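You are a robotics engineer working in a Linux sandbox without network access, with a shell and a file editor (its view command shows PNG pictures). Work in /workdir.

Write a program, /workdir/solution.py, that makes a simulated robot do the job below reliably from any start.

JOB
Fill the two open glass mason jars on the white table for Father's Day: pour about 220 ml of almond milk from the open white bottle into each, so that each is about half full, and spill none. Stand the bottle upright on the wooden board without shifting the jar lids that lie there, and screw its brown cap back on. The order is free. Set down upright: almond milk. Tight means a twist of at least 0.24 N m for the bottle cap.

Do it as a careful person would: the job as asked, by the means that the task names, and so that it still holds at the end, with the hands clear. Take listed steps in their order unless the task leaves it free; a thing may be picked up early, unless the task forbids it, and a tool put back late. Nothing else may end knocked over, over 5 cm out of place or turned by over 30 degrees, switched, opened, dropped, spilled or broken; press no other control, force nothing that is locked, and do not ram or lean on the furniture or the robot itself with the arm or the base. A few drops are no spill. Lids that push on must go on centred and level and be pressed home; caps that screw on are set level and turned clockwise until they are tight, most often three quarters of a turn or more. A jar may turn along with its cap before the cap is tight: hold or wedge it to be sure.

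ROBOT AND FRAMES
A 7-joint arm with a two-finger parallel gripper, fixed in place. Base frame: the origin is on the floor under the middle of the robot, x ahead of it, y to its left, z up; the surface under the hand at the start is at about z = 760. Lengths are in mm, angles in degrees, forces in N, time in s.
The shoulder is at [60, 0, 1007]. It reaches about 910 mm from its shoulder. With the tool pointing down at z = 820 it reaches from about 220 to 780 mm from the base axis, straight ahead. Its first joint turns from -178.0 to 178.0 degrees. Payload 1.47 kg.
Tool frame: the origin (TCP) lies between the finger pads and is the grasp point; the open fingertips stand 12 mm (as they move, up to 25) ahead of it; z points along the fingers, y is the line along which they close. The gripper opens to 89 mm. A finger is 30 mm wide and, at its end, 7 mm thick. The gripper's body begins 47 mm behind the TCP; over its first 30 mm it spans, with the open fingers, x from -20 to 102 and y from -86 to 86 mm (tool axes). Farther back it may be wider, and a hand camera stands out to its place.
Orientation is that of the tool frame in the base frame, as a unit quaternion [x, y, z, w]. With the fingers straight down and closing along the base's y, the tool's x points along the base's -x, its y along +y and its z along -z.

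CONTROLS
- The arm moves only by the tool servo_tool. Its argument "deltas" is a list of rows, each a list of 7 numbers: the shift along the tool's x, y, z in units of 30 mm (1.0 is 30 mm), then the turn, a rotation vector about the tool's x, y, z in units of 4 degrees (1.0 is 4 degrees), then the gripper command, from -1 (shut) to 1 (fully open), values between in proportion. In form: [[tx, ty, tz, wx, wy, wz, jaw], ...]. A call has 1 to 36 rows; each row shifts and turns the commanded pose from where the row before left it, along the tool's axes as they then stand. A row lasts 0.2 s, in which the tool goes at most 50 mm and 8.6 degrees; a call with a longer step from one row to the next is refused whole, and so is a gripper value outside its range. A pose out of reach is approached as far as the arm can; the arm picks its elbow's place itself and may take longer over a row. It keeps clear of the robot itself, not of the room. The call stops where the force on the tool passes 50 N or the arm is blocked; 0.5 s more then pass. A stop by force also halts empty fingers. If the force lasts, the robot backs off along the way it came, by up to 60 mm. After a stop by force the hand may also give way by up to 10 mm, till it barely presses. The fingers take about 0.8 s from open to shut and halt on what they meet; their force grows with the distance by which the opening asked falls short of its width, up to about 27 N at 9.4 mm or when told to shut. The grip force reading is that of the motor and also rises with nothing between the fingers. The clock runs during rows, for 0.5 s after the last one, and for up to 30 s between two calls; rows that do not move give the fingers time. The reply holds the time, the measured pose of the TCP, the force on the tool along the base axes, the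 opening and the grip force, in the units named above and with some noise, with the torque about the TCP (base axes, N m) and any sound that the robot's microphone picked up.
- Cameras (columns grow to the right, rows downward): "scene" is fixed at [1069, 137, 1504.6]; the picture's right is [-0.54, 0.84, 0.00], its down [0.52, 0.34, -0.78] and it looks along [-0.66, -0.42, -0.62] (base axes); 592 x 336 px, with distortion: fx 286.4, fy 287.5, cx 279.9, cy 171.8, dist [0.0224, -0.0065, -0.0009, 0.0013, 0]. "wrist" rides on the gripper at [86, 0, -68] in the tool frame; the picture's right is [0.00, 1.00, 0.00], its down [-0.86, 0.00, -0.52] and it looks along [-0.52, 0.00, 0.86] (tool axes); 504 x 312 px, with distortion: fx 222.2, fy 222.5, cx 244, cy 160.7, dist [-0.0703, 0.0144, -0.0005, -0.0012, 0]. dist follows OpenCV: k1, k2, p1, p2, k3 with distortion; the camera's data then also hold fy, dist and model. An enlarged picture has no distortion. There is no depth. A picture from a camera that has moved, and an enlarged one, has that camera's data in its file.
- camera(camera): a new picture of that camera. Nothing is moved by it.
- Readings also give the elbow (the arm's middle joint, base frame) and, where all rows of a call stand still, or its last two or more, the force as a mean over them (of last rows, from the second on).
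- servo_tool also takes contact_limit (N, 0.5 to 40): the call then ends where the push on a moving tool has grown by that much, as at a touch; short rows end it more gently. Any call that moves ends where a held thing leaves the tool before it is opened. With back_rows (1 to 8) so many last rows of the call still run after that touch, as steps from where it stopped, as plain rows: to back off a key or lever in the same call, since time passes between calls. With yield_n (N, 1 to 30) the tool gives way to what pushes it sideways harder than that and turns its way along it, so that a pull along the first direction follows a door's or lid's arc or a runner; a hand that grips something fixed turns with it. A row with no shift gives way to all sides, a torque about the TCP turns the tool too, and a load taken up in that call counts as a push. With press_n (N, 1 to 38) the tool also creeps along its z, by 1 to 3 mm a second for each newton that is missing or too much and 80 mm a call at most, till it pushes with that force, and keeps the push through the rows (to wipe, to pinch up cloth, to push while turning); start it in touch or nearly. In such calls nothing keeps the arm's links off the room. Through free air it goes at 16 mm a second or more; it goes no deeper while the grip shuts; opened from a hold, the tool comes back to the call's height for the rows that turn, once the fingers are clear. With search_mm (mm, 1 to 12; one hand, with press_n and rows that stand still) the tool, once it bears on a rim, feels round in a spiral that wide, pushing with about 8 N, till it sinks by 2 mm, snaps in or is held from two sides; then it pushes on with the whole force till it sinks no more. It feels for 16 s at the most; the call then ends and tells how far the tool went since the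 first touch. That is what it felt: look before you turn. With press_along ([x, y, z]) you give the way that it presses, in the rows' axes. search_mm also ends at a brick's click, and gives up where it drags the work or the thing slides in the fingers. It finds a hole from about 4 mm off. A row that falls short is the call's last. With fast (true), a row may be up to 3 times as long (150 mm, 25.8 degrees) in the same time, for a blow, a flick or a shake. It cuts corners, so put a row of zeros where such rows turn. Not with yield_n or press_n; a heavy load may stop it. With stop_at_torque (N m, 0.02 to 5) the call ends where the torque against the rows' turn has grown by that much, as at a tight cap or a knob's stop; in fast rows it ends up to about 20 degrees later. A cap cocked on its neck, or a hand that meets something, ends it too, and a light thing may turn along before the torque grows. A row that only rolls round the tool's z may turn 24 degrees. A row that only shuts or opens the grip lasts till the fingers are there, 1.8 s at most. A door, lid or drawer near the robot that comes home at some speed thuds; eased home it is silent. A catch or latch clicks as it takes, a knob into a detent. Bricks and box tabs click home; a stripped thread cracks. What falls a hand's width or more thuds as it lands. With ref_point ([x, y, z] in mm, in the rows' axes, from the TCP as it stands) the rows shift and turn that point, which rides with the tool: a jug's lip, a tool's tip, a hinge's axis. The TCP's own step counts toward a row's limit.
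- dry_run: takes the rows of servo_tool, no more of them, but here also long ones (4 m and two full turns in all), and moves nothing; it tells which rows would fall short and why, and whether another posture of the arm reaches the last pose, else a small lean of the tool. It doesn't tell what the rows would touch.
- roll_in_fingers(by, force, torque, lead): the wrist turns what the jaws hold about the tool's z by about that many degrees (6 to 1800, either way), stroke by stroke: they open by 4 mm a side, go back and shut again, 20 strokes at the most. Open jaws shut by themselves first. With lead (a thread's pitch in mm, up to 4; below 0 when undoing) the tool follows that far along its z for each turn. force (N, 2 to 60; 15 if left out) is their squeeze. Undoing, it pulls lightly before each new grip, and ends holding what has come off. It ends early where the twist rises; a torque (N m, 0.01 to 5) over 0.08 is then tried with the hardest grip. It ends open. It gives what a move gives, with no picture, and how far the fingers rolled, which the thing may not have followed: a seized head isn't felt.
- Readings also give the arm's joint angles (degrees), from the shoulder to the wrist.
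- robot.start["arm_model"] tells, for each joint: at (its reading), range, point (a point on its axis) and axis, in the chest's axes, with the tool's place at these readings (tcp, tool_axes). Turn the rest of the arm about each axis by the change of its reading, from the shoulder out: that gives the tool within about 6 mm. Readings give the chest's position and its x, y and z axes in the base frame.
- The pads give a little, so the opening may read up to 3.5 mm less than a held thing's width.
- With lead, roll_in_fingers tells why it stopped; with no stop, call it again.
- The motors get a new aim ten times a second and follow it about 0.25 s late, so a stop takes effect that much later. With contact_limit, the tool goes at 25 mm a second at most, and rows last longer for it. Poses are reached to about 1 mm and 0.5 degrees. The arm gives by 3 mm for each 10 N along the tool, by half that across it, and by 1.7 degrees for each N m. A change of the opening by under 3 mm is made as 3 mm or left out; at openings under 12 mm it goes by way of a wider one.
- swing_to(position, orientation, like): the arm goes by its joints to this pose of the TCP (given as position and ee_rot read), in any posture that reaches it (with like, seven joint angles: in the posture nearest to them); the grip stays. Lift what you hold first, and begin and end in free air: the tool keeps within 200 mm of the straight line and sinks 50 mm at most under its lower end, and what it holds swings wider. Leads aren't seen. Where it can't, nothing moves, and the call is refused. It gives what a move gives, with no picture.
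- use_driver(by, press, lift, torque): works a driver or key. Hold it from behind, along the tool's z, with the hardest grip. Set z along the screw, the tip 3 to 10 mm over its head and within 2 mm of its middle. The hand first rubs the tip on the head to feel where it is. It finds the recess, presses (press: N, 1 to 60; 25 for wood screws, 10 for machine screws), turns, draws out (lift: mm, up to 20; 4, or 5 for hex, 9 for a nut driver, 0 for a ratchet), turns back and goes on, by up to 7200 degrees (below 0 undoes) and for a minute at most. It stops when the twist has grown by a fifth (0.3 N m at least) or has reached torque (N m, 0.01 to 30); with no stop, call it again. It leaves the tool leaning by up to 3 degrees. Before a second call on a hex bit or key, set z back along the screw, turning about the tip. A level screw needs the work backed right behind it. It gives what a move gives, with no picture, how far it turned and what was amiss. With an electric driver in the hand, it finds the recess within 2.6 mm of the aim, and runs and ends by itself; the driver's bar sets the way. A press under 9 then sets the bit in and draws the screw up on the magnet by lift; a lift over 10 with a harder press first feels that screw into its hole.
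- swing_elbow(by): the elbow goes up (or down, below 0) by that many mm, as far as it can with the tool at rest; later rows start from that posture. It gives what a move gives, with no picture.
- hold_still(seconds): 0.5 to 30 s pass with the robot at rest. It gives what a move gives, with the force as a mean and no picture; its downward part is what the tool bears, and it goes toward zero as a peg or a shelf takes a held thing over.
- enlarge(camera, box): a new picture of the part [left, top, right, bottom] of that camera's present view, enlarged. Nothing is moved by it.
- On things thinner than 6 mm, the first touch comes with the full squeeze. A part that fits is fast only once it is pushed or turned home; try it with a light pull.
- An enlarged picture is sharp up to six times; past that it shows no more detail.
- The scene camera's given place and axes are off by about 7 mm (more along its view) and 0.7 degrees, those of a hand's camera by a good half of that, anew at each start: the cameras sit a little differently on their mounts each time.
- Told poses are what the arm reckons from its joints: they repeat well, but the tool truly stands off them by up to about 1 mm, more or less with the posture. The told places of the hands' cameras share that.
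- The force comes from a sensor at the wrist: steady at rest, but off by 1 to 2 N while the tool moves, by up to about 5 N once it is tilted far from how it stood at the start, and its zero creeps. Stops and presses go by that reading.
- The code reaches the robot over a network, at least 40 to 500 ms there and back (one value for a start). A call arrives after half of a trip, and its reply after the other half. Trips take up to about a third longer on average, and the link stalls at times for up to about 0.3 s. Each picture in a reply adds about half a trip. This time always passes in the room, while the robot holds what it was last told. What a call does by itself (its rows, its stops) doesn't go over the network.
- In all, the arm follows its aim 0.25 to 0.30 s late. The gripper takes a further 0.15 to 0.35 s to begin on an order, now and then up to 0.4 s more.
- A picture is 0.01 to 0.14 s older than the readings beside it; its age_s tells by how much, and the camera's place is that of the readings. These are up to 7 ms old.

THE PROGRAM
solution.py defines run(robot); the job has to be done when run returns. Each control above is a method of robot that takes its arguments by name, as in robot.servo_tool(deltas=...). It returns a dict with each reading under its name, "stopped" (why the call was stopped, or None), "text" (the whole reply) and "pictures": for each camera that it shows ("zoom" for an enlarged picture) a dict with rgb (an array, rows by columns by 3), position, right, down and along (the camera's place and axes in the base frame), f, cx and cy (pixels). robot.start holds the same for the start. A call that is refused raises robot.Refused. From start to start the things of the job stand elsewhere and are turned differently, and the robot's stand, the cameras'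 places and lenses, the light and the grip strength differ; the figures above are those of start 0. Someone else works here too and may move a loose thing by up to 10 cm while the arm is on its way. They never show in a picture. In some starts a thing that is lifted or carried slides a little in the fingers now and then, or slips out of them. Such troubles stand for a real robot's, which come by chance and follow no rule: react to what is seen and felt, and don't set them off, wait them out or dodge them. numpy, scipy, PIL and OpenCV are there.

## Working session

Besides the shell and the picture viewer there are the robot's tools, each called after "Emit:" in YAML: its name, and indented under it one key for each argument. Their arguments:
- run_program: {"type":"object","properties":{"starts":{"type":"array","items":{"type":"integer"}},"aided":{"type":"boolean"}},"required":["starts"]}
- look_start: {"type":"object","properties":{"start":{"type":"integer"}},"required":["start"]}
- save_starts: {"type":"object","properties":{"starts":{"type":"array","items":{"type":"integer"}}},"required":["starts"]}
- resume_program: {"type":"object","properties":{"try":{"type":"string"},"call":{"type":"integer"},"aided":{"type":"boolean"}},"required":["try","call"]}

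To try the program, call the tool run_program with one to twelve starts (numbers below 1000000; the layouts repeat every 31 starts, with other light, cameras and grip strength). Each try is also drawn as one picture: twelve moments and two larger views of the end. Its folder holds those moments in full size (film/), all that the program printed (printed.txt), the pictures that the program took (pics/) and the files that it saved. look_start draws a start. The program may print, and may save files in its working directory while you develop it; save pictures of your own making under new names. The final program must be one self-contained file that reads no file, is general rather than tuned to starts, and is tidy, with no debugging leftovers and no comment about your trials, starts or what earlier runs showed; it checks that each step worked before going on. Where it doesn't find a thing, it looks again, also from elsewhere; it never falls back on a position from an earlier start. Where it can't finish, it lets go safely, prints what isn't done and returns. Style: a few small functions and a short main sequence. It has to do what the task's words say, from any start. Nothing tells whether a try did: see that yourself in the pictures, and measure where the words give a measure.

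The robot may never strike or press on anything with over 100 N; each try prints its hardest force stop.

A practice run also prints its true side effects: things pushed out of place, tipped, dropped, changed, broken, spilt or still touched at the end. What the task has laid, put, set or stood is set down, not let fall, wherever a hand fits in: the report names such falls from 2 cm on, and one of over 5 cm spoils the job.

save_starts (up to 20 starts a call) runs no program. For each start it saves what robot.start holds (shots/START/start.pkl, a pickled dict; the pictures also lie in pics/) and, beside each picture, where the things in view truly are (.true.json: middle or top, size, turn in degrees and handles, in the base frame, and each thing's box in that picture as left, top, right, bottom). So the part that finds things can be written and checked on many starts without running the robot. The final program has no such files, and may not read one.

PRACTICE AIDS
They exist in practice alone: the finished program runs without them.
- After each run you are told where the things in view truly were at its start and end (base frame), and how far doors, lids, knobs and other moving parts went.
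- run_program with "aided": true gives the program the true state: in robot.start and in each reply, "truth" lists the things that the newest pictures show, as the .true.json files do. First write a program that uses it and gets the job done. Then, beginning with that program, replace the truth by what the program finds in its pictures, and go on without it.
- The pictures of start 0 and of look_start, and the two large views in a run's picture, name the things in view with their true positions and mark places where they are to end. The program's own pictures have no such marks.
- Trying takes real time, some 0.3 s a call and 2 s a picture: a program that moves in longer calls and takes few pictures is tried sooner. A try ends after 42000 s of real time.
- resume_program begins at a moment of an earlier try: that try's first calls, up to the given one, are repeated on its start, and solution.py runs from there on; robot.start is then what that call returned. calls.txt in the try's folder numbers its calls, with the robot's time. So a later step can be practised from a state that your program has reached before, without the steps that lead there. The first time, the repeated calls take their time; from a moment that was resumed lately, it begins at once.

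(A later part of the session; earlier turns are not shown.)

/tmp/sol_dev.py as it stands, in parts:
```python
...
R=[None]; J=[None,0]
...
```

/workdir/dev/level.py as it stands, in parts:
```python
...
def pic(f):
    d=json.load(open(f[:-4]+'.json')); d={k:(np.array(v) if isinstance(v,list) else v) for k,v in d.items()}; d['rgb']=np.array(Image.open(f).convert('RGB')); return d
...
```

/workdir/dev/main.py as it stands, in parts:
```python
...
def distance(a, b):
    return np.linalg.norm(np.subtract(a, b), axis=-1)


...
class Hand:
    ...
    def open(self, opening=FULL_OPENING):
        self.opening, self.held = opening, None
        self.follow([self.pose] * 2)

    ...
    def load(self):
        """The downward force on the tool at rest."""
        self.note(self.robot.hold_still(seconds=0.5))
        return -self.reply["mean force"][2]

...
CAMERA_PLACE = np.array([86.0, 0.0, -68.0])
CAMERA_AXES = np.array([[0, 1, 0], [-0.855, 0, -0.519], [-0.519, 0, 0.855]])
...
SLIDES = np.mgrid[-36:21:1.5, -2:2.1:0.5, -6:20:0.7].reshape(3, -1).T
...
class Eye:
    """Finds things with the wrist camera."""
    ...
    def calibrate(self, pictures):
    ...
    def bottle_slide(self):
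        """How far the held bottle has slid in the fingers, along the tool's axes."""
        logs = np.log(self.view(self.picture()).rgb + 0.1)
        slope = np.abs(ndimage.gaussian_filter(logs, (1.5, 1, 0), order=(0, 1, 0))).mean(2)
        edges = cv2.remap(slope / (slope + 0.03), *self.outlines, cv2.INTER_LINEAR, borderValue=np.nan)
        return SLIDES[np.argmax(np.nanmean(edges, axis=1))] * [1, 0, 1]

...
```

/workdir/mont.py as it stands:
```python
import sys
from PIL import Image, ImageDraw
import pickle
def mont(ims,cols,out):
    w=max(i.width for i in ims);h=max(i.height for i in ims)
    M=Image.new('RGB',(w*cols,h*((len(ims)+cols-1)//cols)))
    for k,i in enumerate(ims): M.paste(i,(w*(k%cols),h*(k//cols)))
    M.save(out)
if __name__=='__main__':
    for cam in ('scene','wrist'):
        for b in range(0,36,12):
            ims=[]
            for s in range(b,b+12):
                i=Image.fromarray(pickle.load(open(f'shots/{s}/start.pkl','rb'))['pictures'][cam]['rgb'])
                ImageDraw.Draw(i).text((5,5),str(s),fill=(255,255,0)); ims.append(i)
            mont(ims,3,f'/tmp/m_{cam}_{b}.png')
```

View /tmp/sp0.png

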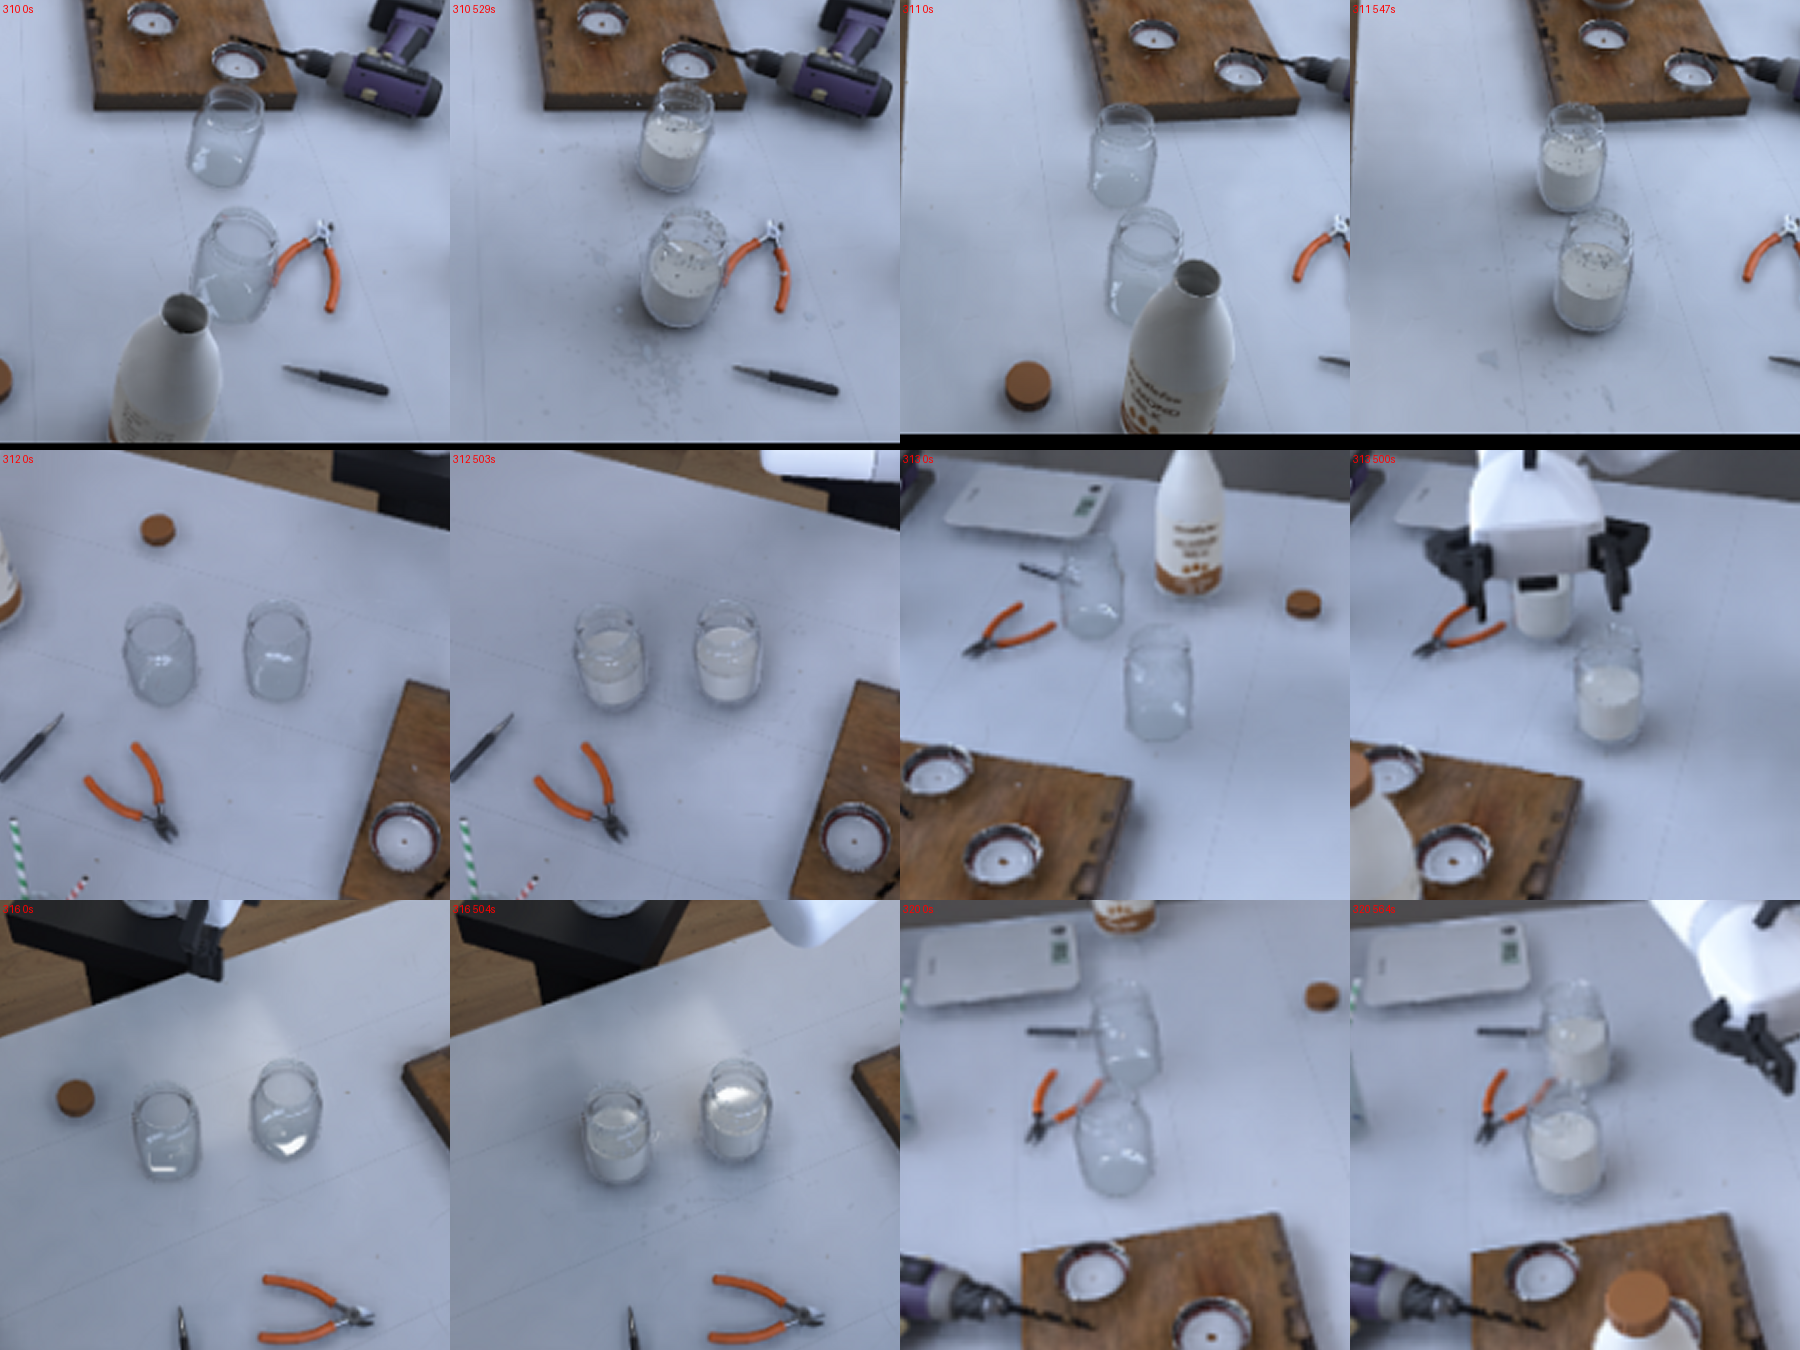

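View /tmp/sp1.png

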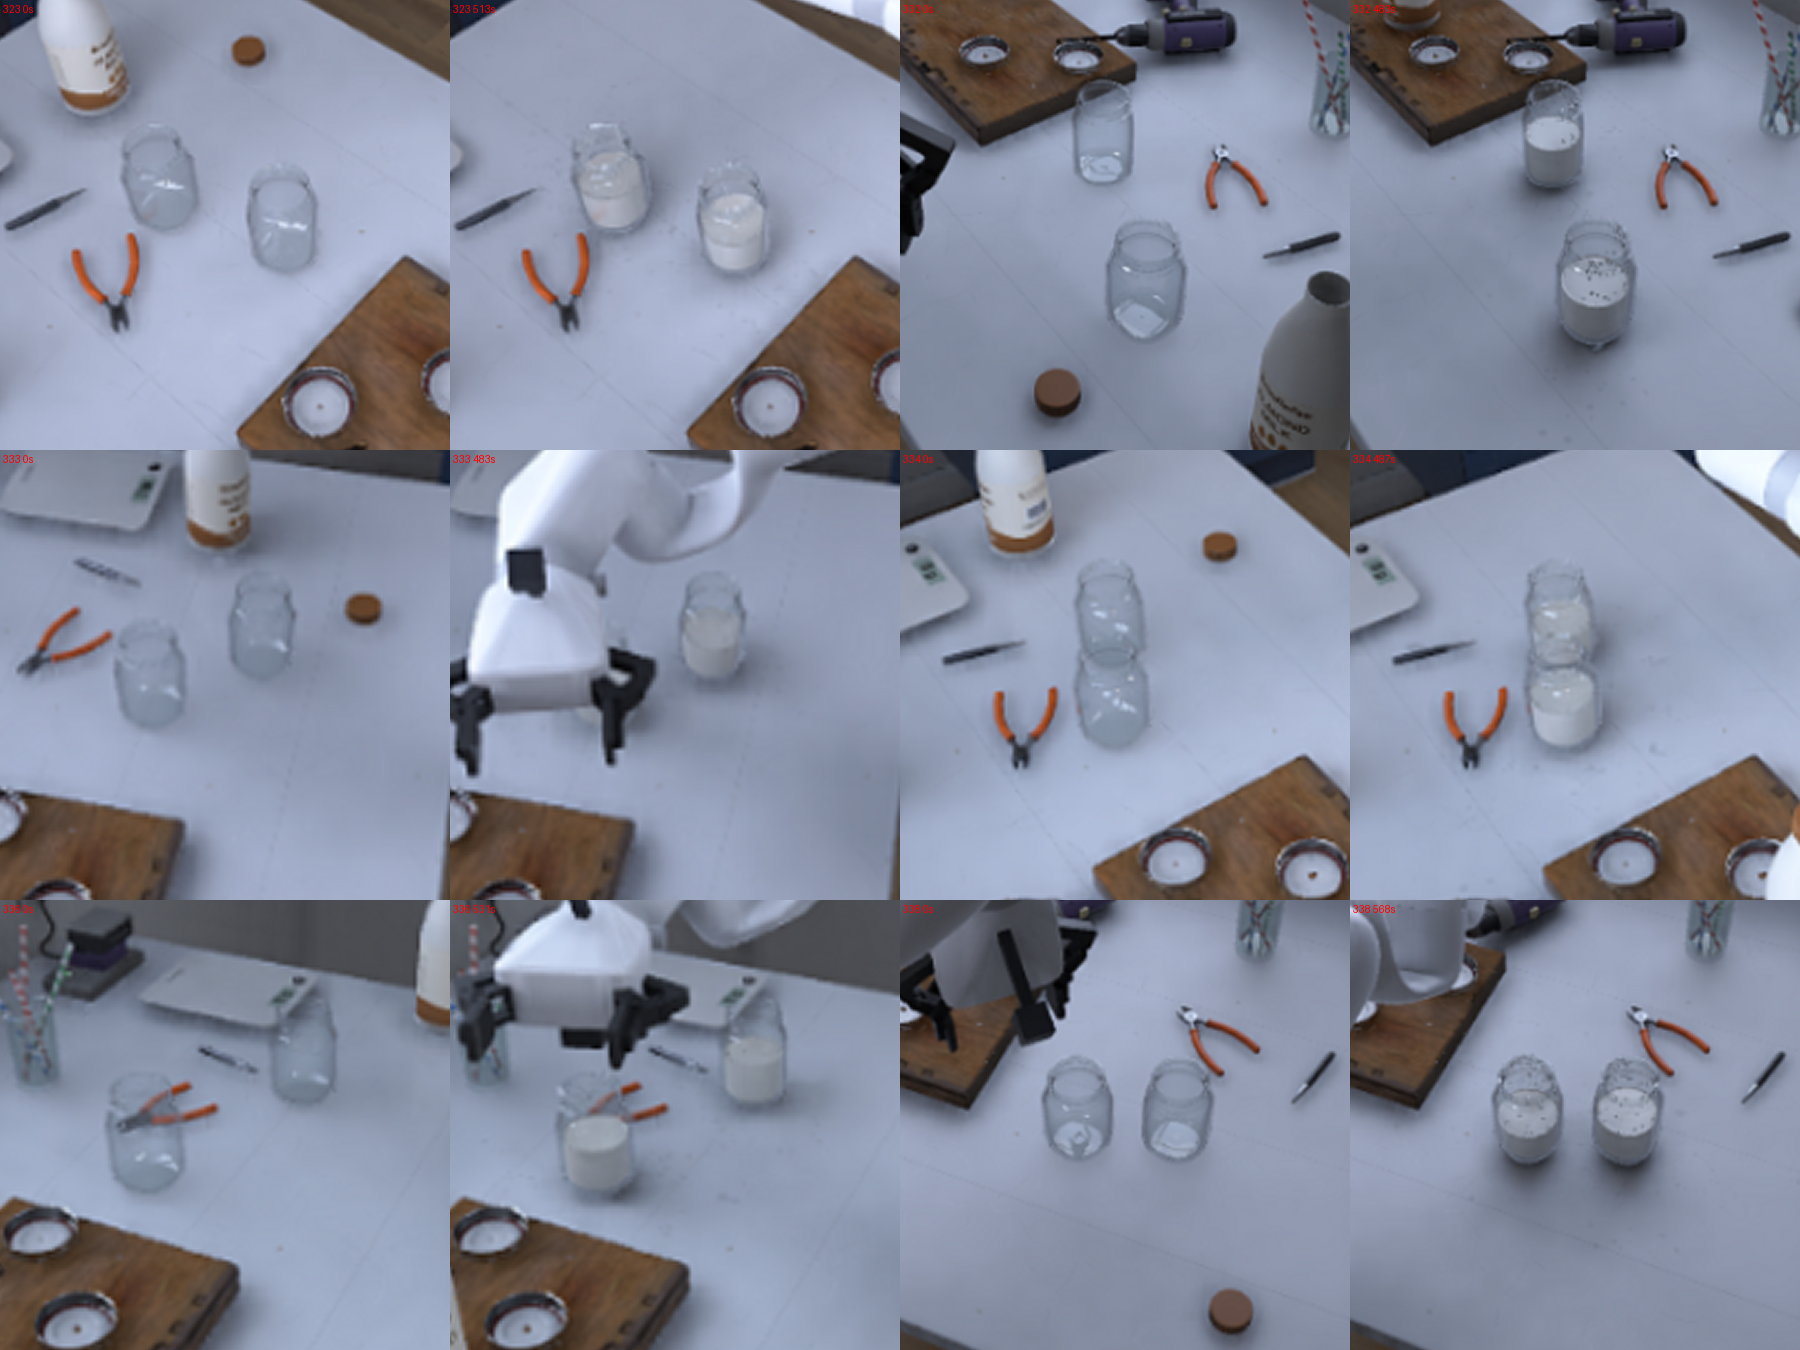

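```bash
cd /workdir && cat > dev/lips.py <<'E'
import sys,glob
sys.path.insert(0,'/workdir/dev'); sys.path.insert(0,'/workdir')
from level import *
J={310:[(334,-552),(483,-441)],311:[(448,-158),(454,8)],312:[(641,-189),(592,-63)],313:[(579,-149),(456,18)],
316:[(262,-438),(380,-363)],320:[(345,-560),(489,-455)],323:[(381,-572),(453,-431)],332:[(197,-583),(431,-503)],
333:[(431,-185),(540,-81)],334:[(429,-559),(301,-597)],336:[(631,-34),(544,-265)],338:[(277,-516),(325,-409)]}
for s in J:
    r=f'/workdir/runs/032_start{s}'; out={}
    for f in sorted(glob.glob(r+'/pics/*wrist.json')):
        d=json.load(open(f)); A=np.array([d['right'],d['down'],d['along']]); R=A.T@CAMERA_AXES; t=np.array(d['position'])-R@CAMERA_PLACE
        tilt=np.degrees(np.arccos(np.clip(R[2,0],-1,1)))
        if abs(R[2,2])<0.2 and tilt>52 and t[2]<1000:
            lip=t+R@[122,19,0]; j=int(np.argmin(distance(J[s],lip[:2]))); fw=np.r_[R[:2,0]/np.linalg.norm(R[:2,0])]
            e=lip[:2]-J[s][j]
            out.setdefault(j,[]).append(f"{f.split('/')[-1][:3]}:t{tilt:.0f} h{lip[2]-882:.0f} f{e@fw:.0f} s{e@R[:2,2]:.0f}")
    for j,v in out.items(): print(s,J[s][j],' | '.join(v))
E
python dev/lips.py; grep -l -i spil runs/*/printed.txt | head; ls; ls dev
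```

```text
310 (483, -441) 125:t69 h41 f-9 s-4 | 126:t69 h41 f-9 s-4 | 131:t82 h20 f-6 s-5 | 136:t84 h19 f-5 s-4 | 140:t85 h20 f-6 s-3 | 144:t86 h20 f-6 s-4
310 (334, -552) 198:t75 h29 f4 s-6 | 199:t75 h29 f4 s-6 | 204:t89 h19 f3 s-5 | 208:t90 h19 f4 s-5 | 212:t92 h18 f4 s-5 | 216:t93 h18 f4 s-4
311 (454, 8) 125:t68 h41 f-6 s-1 | 126:t68 h41 f-6 s-1 | 130:t82 h19 f-6 s2 | 135:t84 h20 f-6 s2 | 139:t85 h20 f-6 s2 | 143:t86 h19 f-5 s1
311 (448, -158) 197:t75 h28 f-7 s2 | 198:t75 h28 f-7 s2 | 203:t89 h20 f-6 s3 | 207:t91 h19 f-6 s2 | 211:t93 h19 f-6 s2 | 215:t93 h20 f-6 s2
312 (592, -63) 125:t68 h41 f-8 s1 | 126:t68 h41 f-8 s1 | 132:t82 h20 f-10 s-0 | 136:t83 h19 f-9 s2 | 141:t85 h19 f-10 s0 | 145:t86 h18 f-8 s0
312 (641, -189) 198:t75 h30 f-10 s1 | 199:t75 h30 f-10 s1 | 203:t88 h20 f-8 s1 | 208:t90 h19 f-9 s0 | 212:t92 h19 f-8 s0 | 216:t92 h19 f-8 s1
313 (456, 18) 125:t69 h40 f-8 s-3 | 126:t69 h40 f-8 s-3 | 132:t82 h19 f-9 s-4 | 136:t84 h19 f-8 s-3 | 140:t85 h19 f-9 s-5 | 145:t86 h19 f-8 s-3
313 (579, -149) 198:t75 h29 f-10 s-3 | 199:t75 h29 f-10 s-3 | 203:t89 h19 f-10 s-3 | 208:t90 h19 f-9 s-4 | 212:t92 h19 f-10 s-4 | 216:t93 h19 f-9 s-3 | 220:t95 h19 f-9 s-4
316 (262, -438) 123:t69 h40 f-8 s-4 | 124:t69 h40 f-8 s-4 | 129:t83 h19 f-7 s-5 | 134:t84 h19 f-6 s-4 | 138:t85 h18 f-7 s-3 | 142:t86 h20 f-8 s-4
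316 (380, -363) 196:t75 h29 f-7 s-4 | 197:t75 h29 f-7 s-4 | 202:t89 h19 f-6 s-5 | 207:t91 h20 f-6 s-5 | 211:t92 h19 f-7 s-4 | 215:t93 h19 f-7 s-3
320 (489, -455) 132:t69 h41 f-9 s-2 | 134:t69 h41 f-9 s-2 | 138:t83 h20 f-8 s-1 | 142:t84 h19 f-10 s-2 | 147:t86 h19 f-9 s-2 | 151:t87 h19 f-8 s-2
320 (345, -560) 205:t75 h28 f-4 s-1 | 206:t75 h28 f-4 s-1 | 210:t89 h20 f1 s3 | 214:t91 h19 f2 s1 | 219:t93 h19 f2 s2 | 223:t94 h18 f2 s3
323 (453, -431) 125:t68 h41 f-9 s-4 | 126:t68 h41 f-9 s-4 | 130:t83 h19 f-10 s-5 | 135:t83 h19 f-9 s-5 | 139:t85 h19 f-8 s-5 | 143:t86 h18 f-9 s-4
323 (381, -572) 197:t75 h30 f-11 s-5 | 198:t75 h30 f-11 s-5 | 203:t89 h18 f-11 s-4 | 207:t90 h19 f-10 s-4 | 211:t92 h19 f-10 s-5 | 215:t94 h19 f-11 s-3
332 (197, -583) 121:t68 h42 f-7 s-5 | 122:t68 h42 f-7 s-4 | 127:t82 h19 f-7 s-4 | 132:t83 h20 f-6 s-4 | 136:t85 h19 f-7 s-5 | 140:t86 h19 f-6 s-3
332 (431, -503) 194:t75 h29 f-9 s-4 | 195:t75 h29 f-9 s-4 | 200:t89 h19 f-8 s-3 | 204:t90 h20 f-9 s-4 | 208:t92 h19 f-8 s-4 | 212:t93 h18 f-9 s-5 | 217:t94 h19 f-9 s-4
333 (431, -185) 121:t69 h40 f-9 s-1 | 122:t69 h40 f-9 s-1 | 127:t83 h20 f-9 s-4 | 132:t84 h19 f-9 s-3 | 136:t85 h19 f-9 s-4 | 140:t86 h20 f-9 s-4
333 (540, -81) 194:t75 h30 f-9 s-4 | 195:t75 h30 f-9 s-4 | 199:t88 h20 f-8 s-4 | 204:t90 h20 f-8 s-4 | 208:t92 h18 f-8 s-3 | 212:t93 h19 f-9 s-5
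334 (301, -597) 125:t69 h40 f-7 s-4 | 126:t69 h40 f-7 s-4 | 132:t82 h20 f-1 s-4 | 137:t84 h20 f-2 s-4 | 141:t85 h19 f-1 s-5
334 (429, -559) 196:t74 h29 f3 s-7 | 197:t74 h29 f3 s-7 | 201:t88 h20 f4 s-7 | 205:t89 h19 f3 s-6 | 210:t91 h19 f3 s-7 | 214:t92 h19 f3 s-8
336 (544, -265) 123:t68 h41 f-11 s-5 | 124:t68 h41 f-11 s-5 | 129:t83 h19 f-8 s-4 | 134:t84 h20 f-9 s-3 | 138:t85 h19 f-8 s-4 | 142:t86 h19 f-8 s-4
336 (631, -34) 196:t75 h29 f-10 s-4 | 197:t75 h29 f-10 s-4 | 201:t89 h20 f-9 s-3 | 206:t91 h19 f-10 s-5 | 210:t92 h19 f-11 s-4 | 214:t94 h18 f-9 s-3
338 (325, -409) 127:t68 h41 f-9 s-3 | 129:t68 h41 f-9 s-3 | 134:t83 h19 f-9 s-3 | 139:t84 h19 f-9 s-3 | 143:t84 h20 f-9 s-3
338 (277, -516) 197:t74 h31 f-10 s0 | 198:t74 h31 f-10 s0 | 202:t88 h19 f-10 s-0 | 206:t89 h19 f-11 s1 | 211:t91 h20 f-9 s0 | 215:t92 h18 f-10 s0
__pycache__
dev
last.py
lastp.py
lg.sh
mont.py
pics
pm.py
prof.py
runs
shots
solution.py
start0
tab.py
b1.py
base.py
bd.py
c1.py
data.py
e0.py
e1.py
e10.py
e2.py
e3.py
e4.py
e5.py
e6.py
e7.py
e8.py
e9.py
f1.py
final_levels.py
fit.py
h1.py
h2.py
h3.py
h4.py
inject.py
level.py
level2.py
lift.py
lift2.py
lips.py
main.py
main_v1.py
main_v2.py
probe.py
reach.py
room.py
scores.py
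slides.py
spray.py
t1.py
t2.py
t3.py
t4.py
t5.py
t6.py
vis.py
x1.py
x2.py
x3.py
```

```bash
cd /workdir && cat dev/slides.py; cat > dev/slide2.py <<'E'
import sys,glob
sys.path.insert(0,'/workdir/dev'); sys.path.insert(0,'/workdir')
from level import *
class H: robot=None; opening=0
def eye_for(r):
    e=Eye(H()); fs=sorted(glob.glob(f'/workdir/runs/{r}/pics/*wrist.png'))[1:15]
    e.calibrate([pic(f) for f in fs]); return e
if __name__=='__main__':
  ims=[]
  for a in sys.argv[1:]:
    r,ns=a.split(':'); e=eye_for(r)
    for n in ns.split(','):
        p=pic(f'/workdir/runs/{r}/pics/{n}_wrist.png'); e.picture=lambda:p; s=e.bottle_slide()
        im=Image.fromarray(p['rgb']); d=ImageDraw.Draw(im)
        i=np.argmin(distance(SLIDES,s))
        for x,y in zip(e.outlines[0][i][::3],e.outlines[1][i][::3]): d.point((x,y),fill=(255,0,0))
        d.text((3,3),f'{r} {n} {np.round(s,1)}',fill=(255,0,0)); ims.append(im)
  mont(ims,4,'/tmp/a.png')
E
python dev/slide2.py 032_start310:125,140,198,212 032_start320:132,147,205,219 032_start334:125,137,196,210 032_start311:125,139,197,211
```

```text
import re,glob,numpy as np
for f in sorted(glob.glob('runs/0[1-9][0-9]_start*/log.txt')):
    L=open(f).read().split('\n'); out=[]; on=False; B=[]
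    for i,l in enumerate(L):
        if l.startswith('== take_cap'): on=True
        if l.startswith('== seat_cap'): break
        if l.startswith('=='): m=re.search(r'([\d.]+) real',l); t=float(m.group(1)) if m else 0
        if 'inhand' in l:
            v=np.array(re.findall(r'\[([^\]]*)\]',l)[0].split(),float)
            if on: out.append(f'{t:.0f}s {v[2]:.0f} x{v[0]:.0f}')
            else: B.append(f'{v[0]:.0f}')
        if on and l.startswith('   stop'):
            p=np.array(re.findall(r'\[([^\]]*)\]',l)[0].replace(',',' ').split(),float); out.append(f'stop@{float(l.split()[1]):.0f} {p[2]-982-8.5:.0f}')
    if out: print(f.split('/')[1],' | '.join(out[:4]),'   bottle',' '.join(B))
```

View /tmp/a.png

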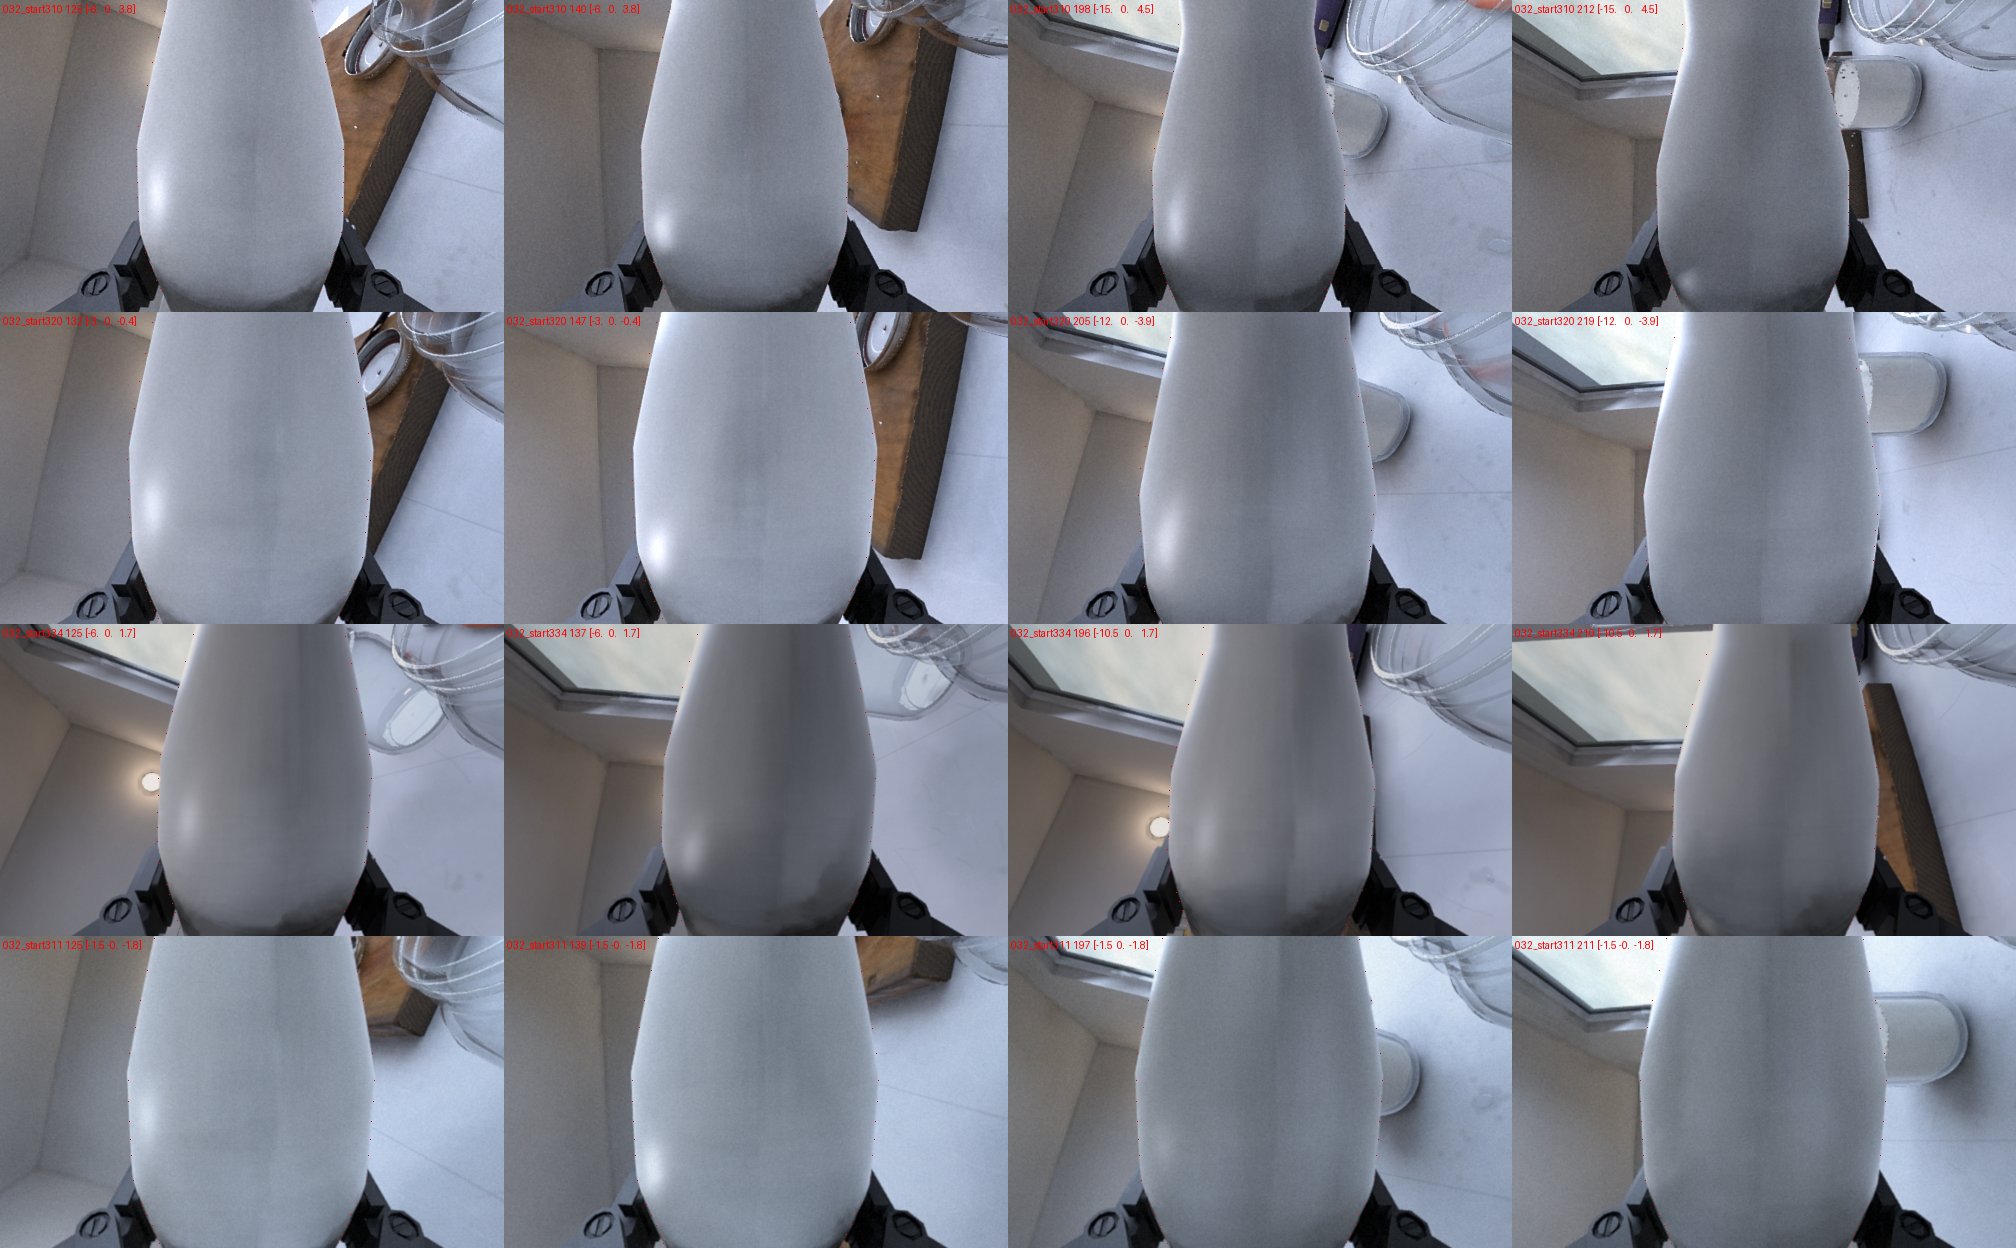

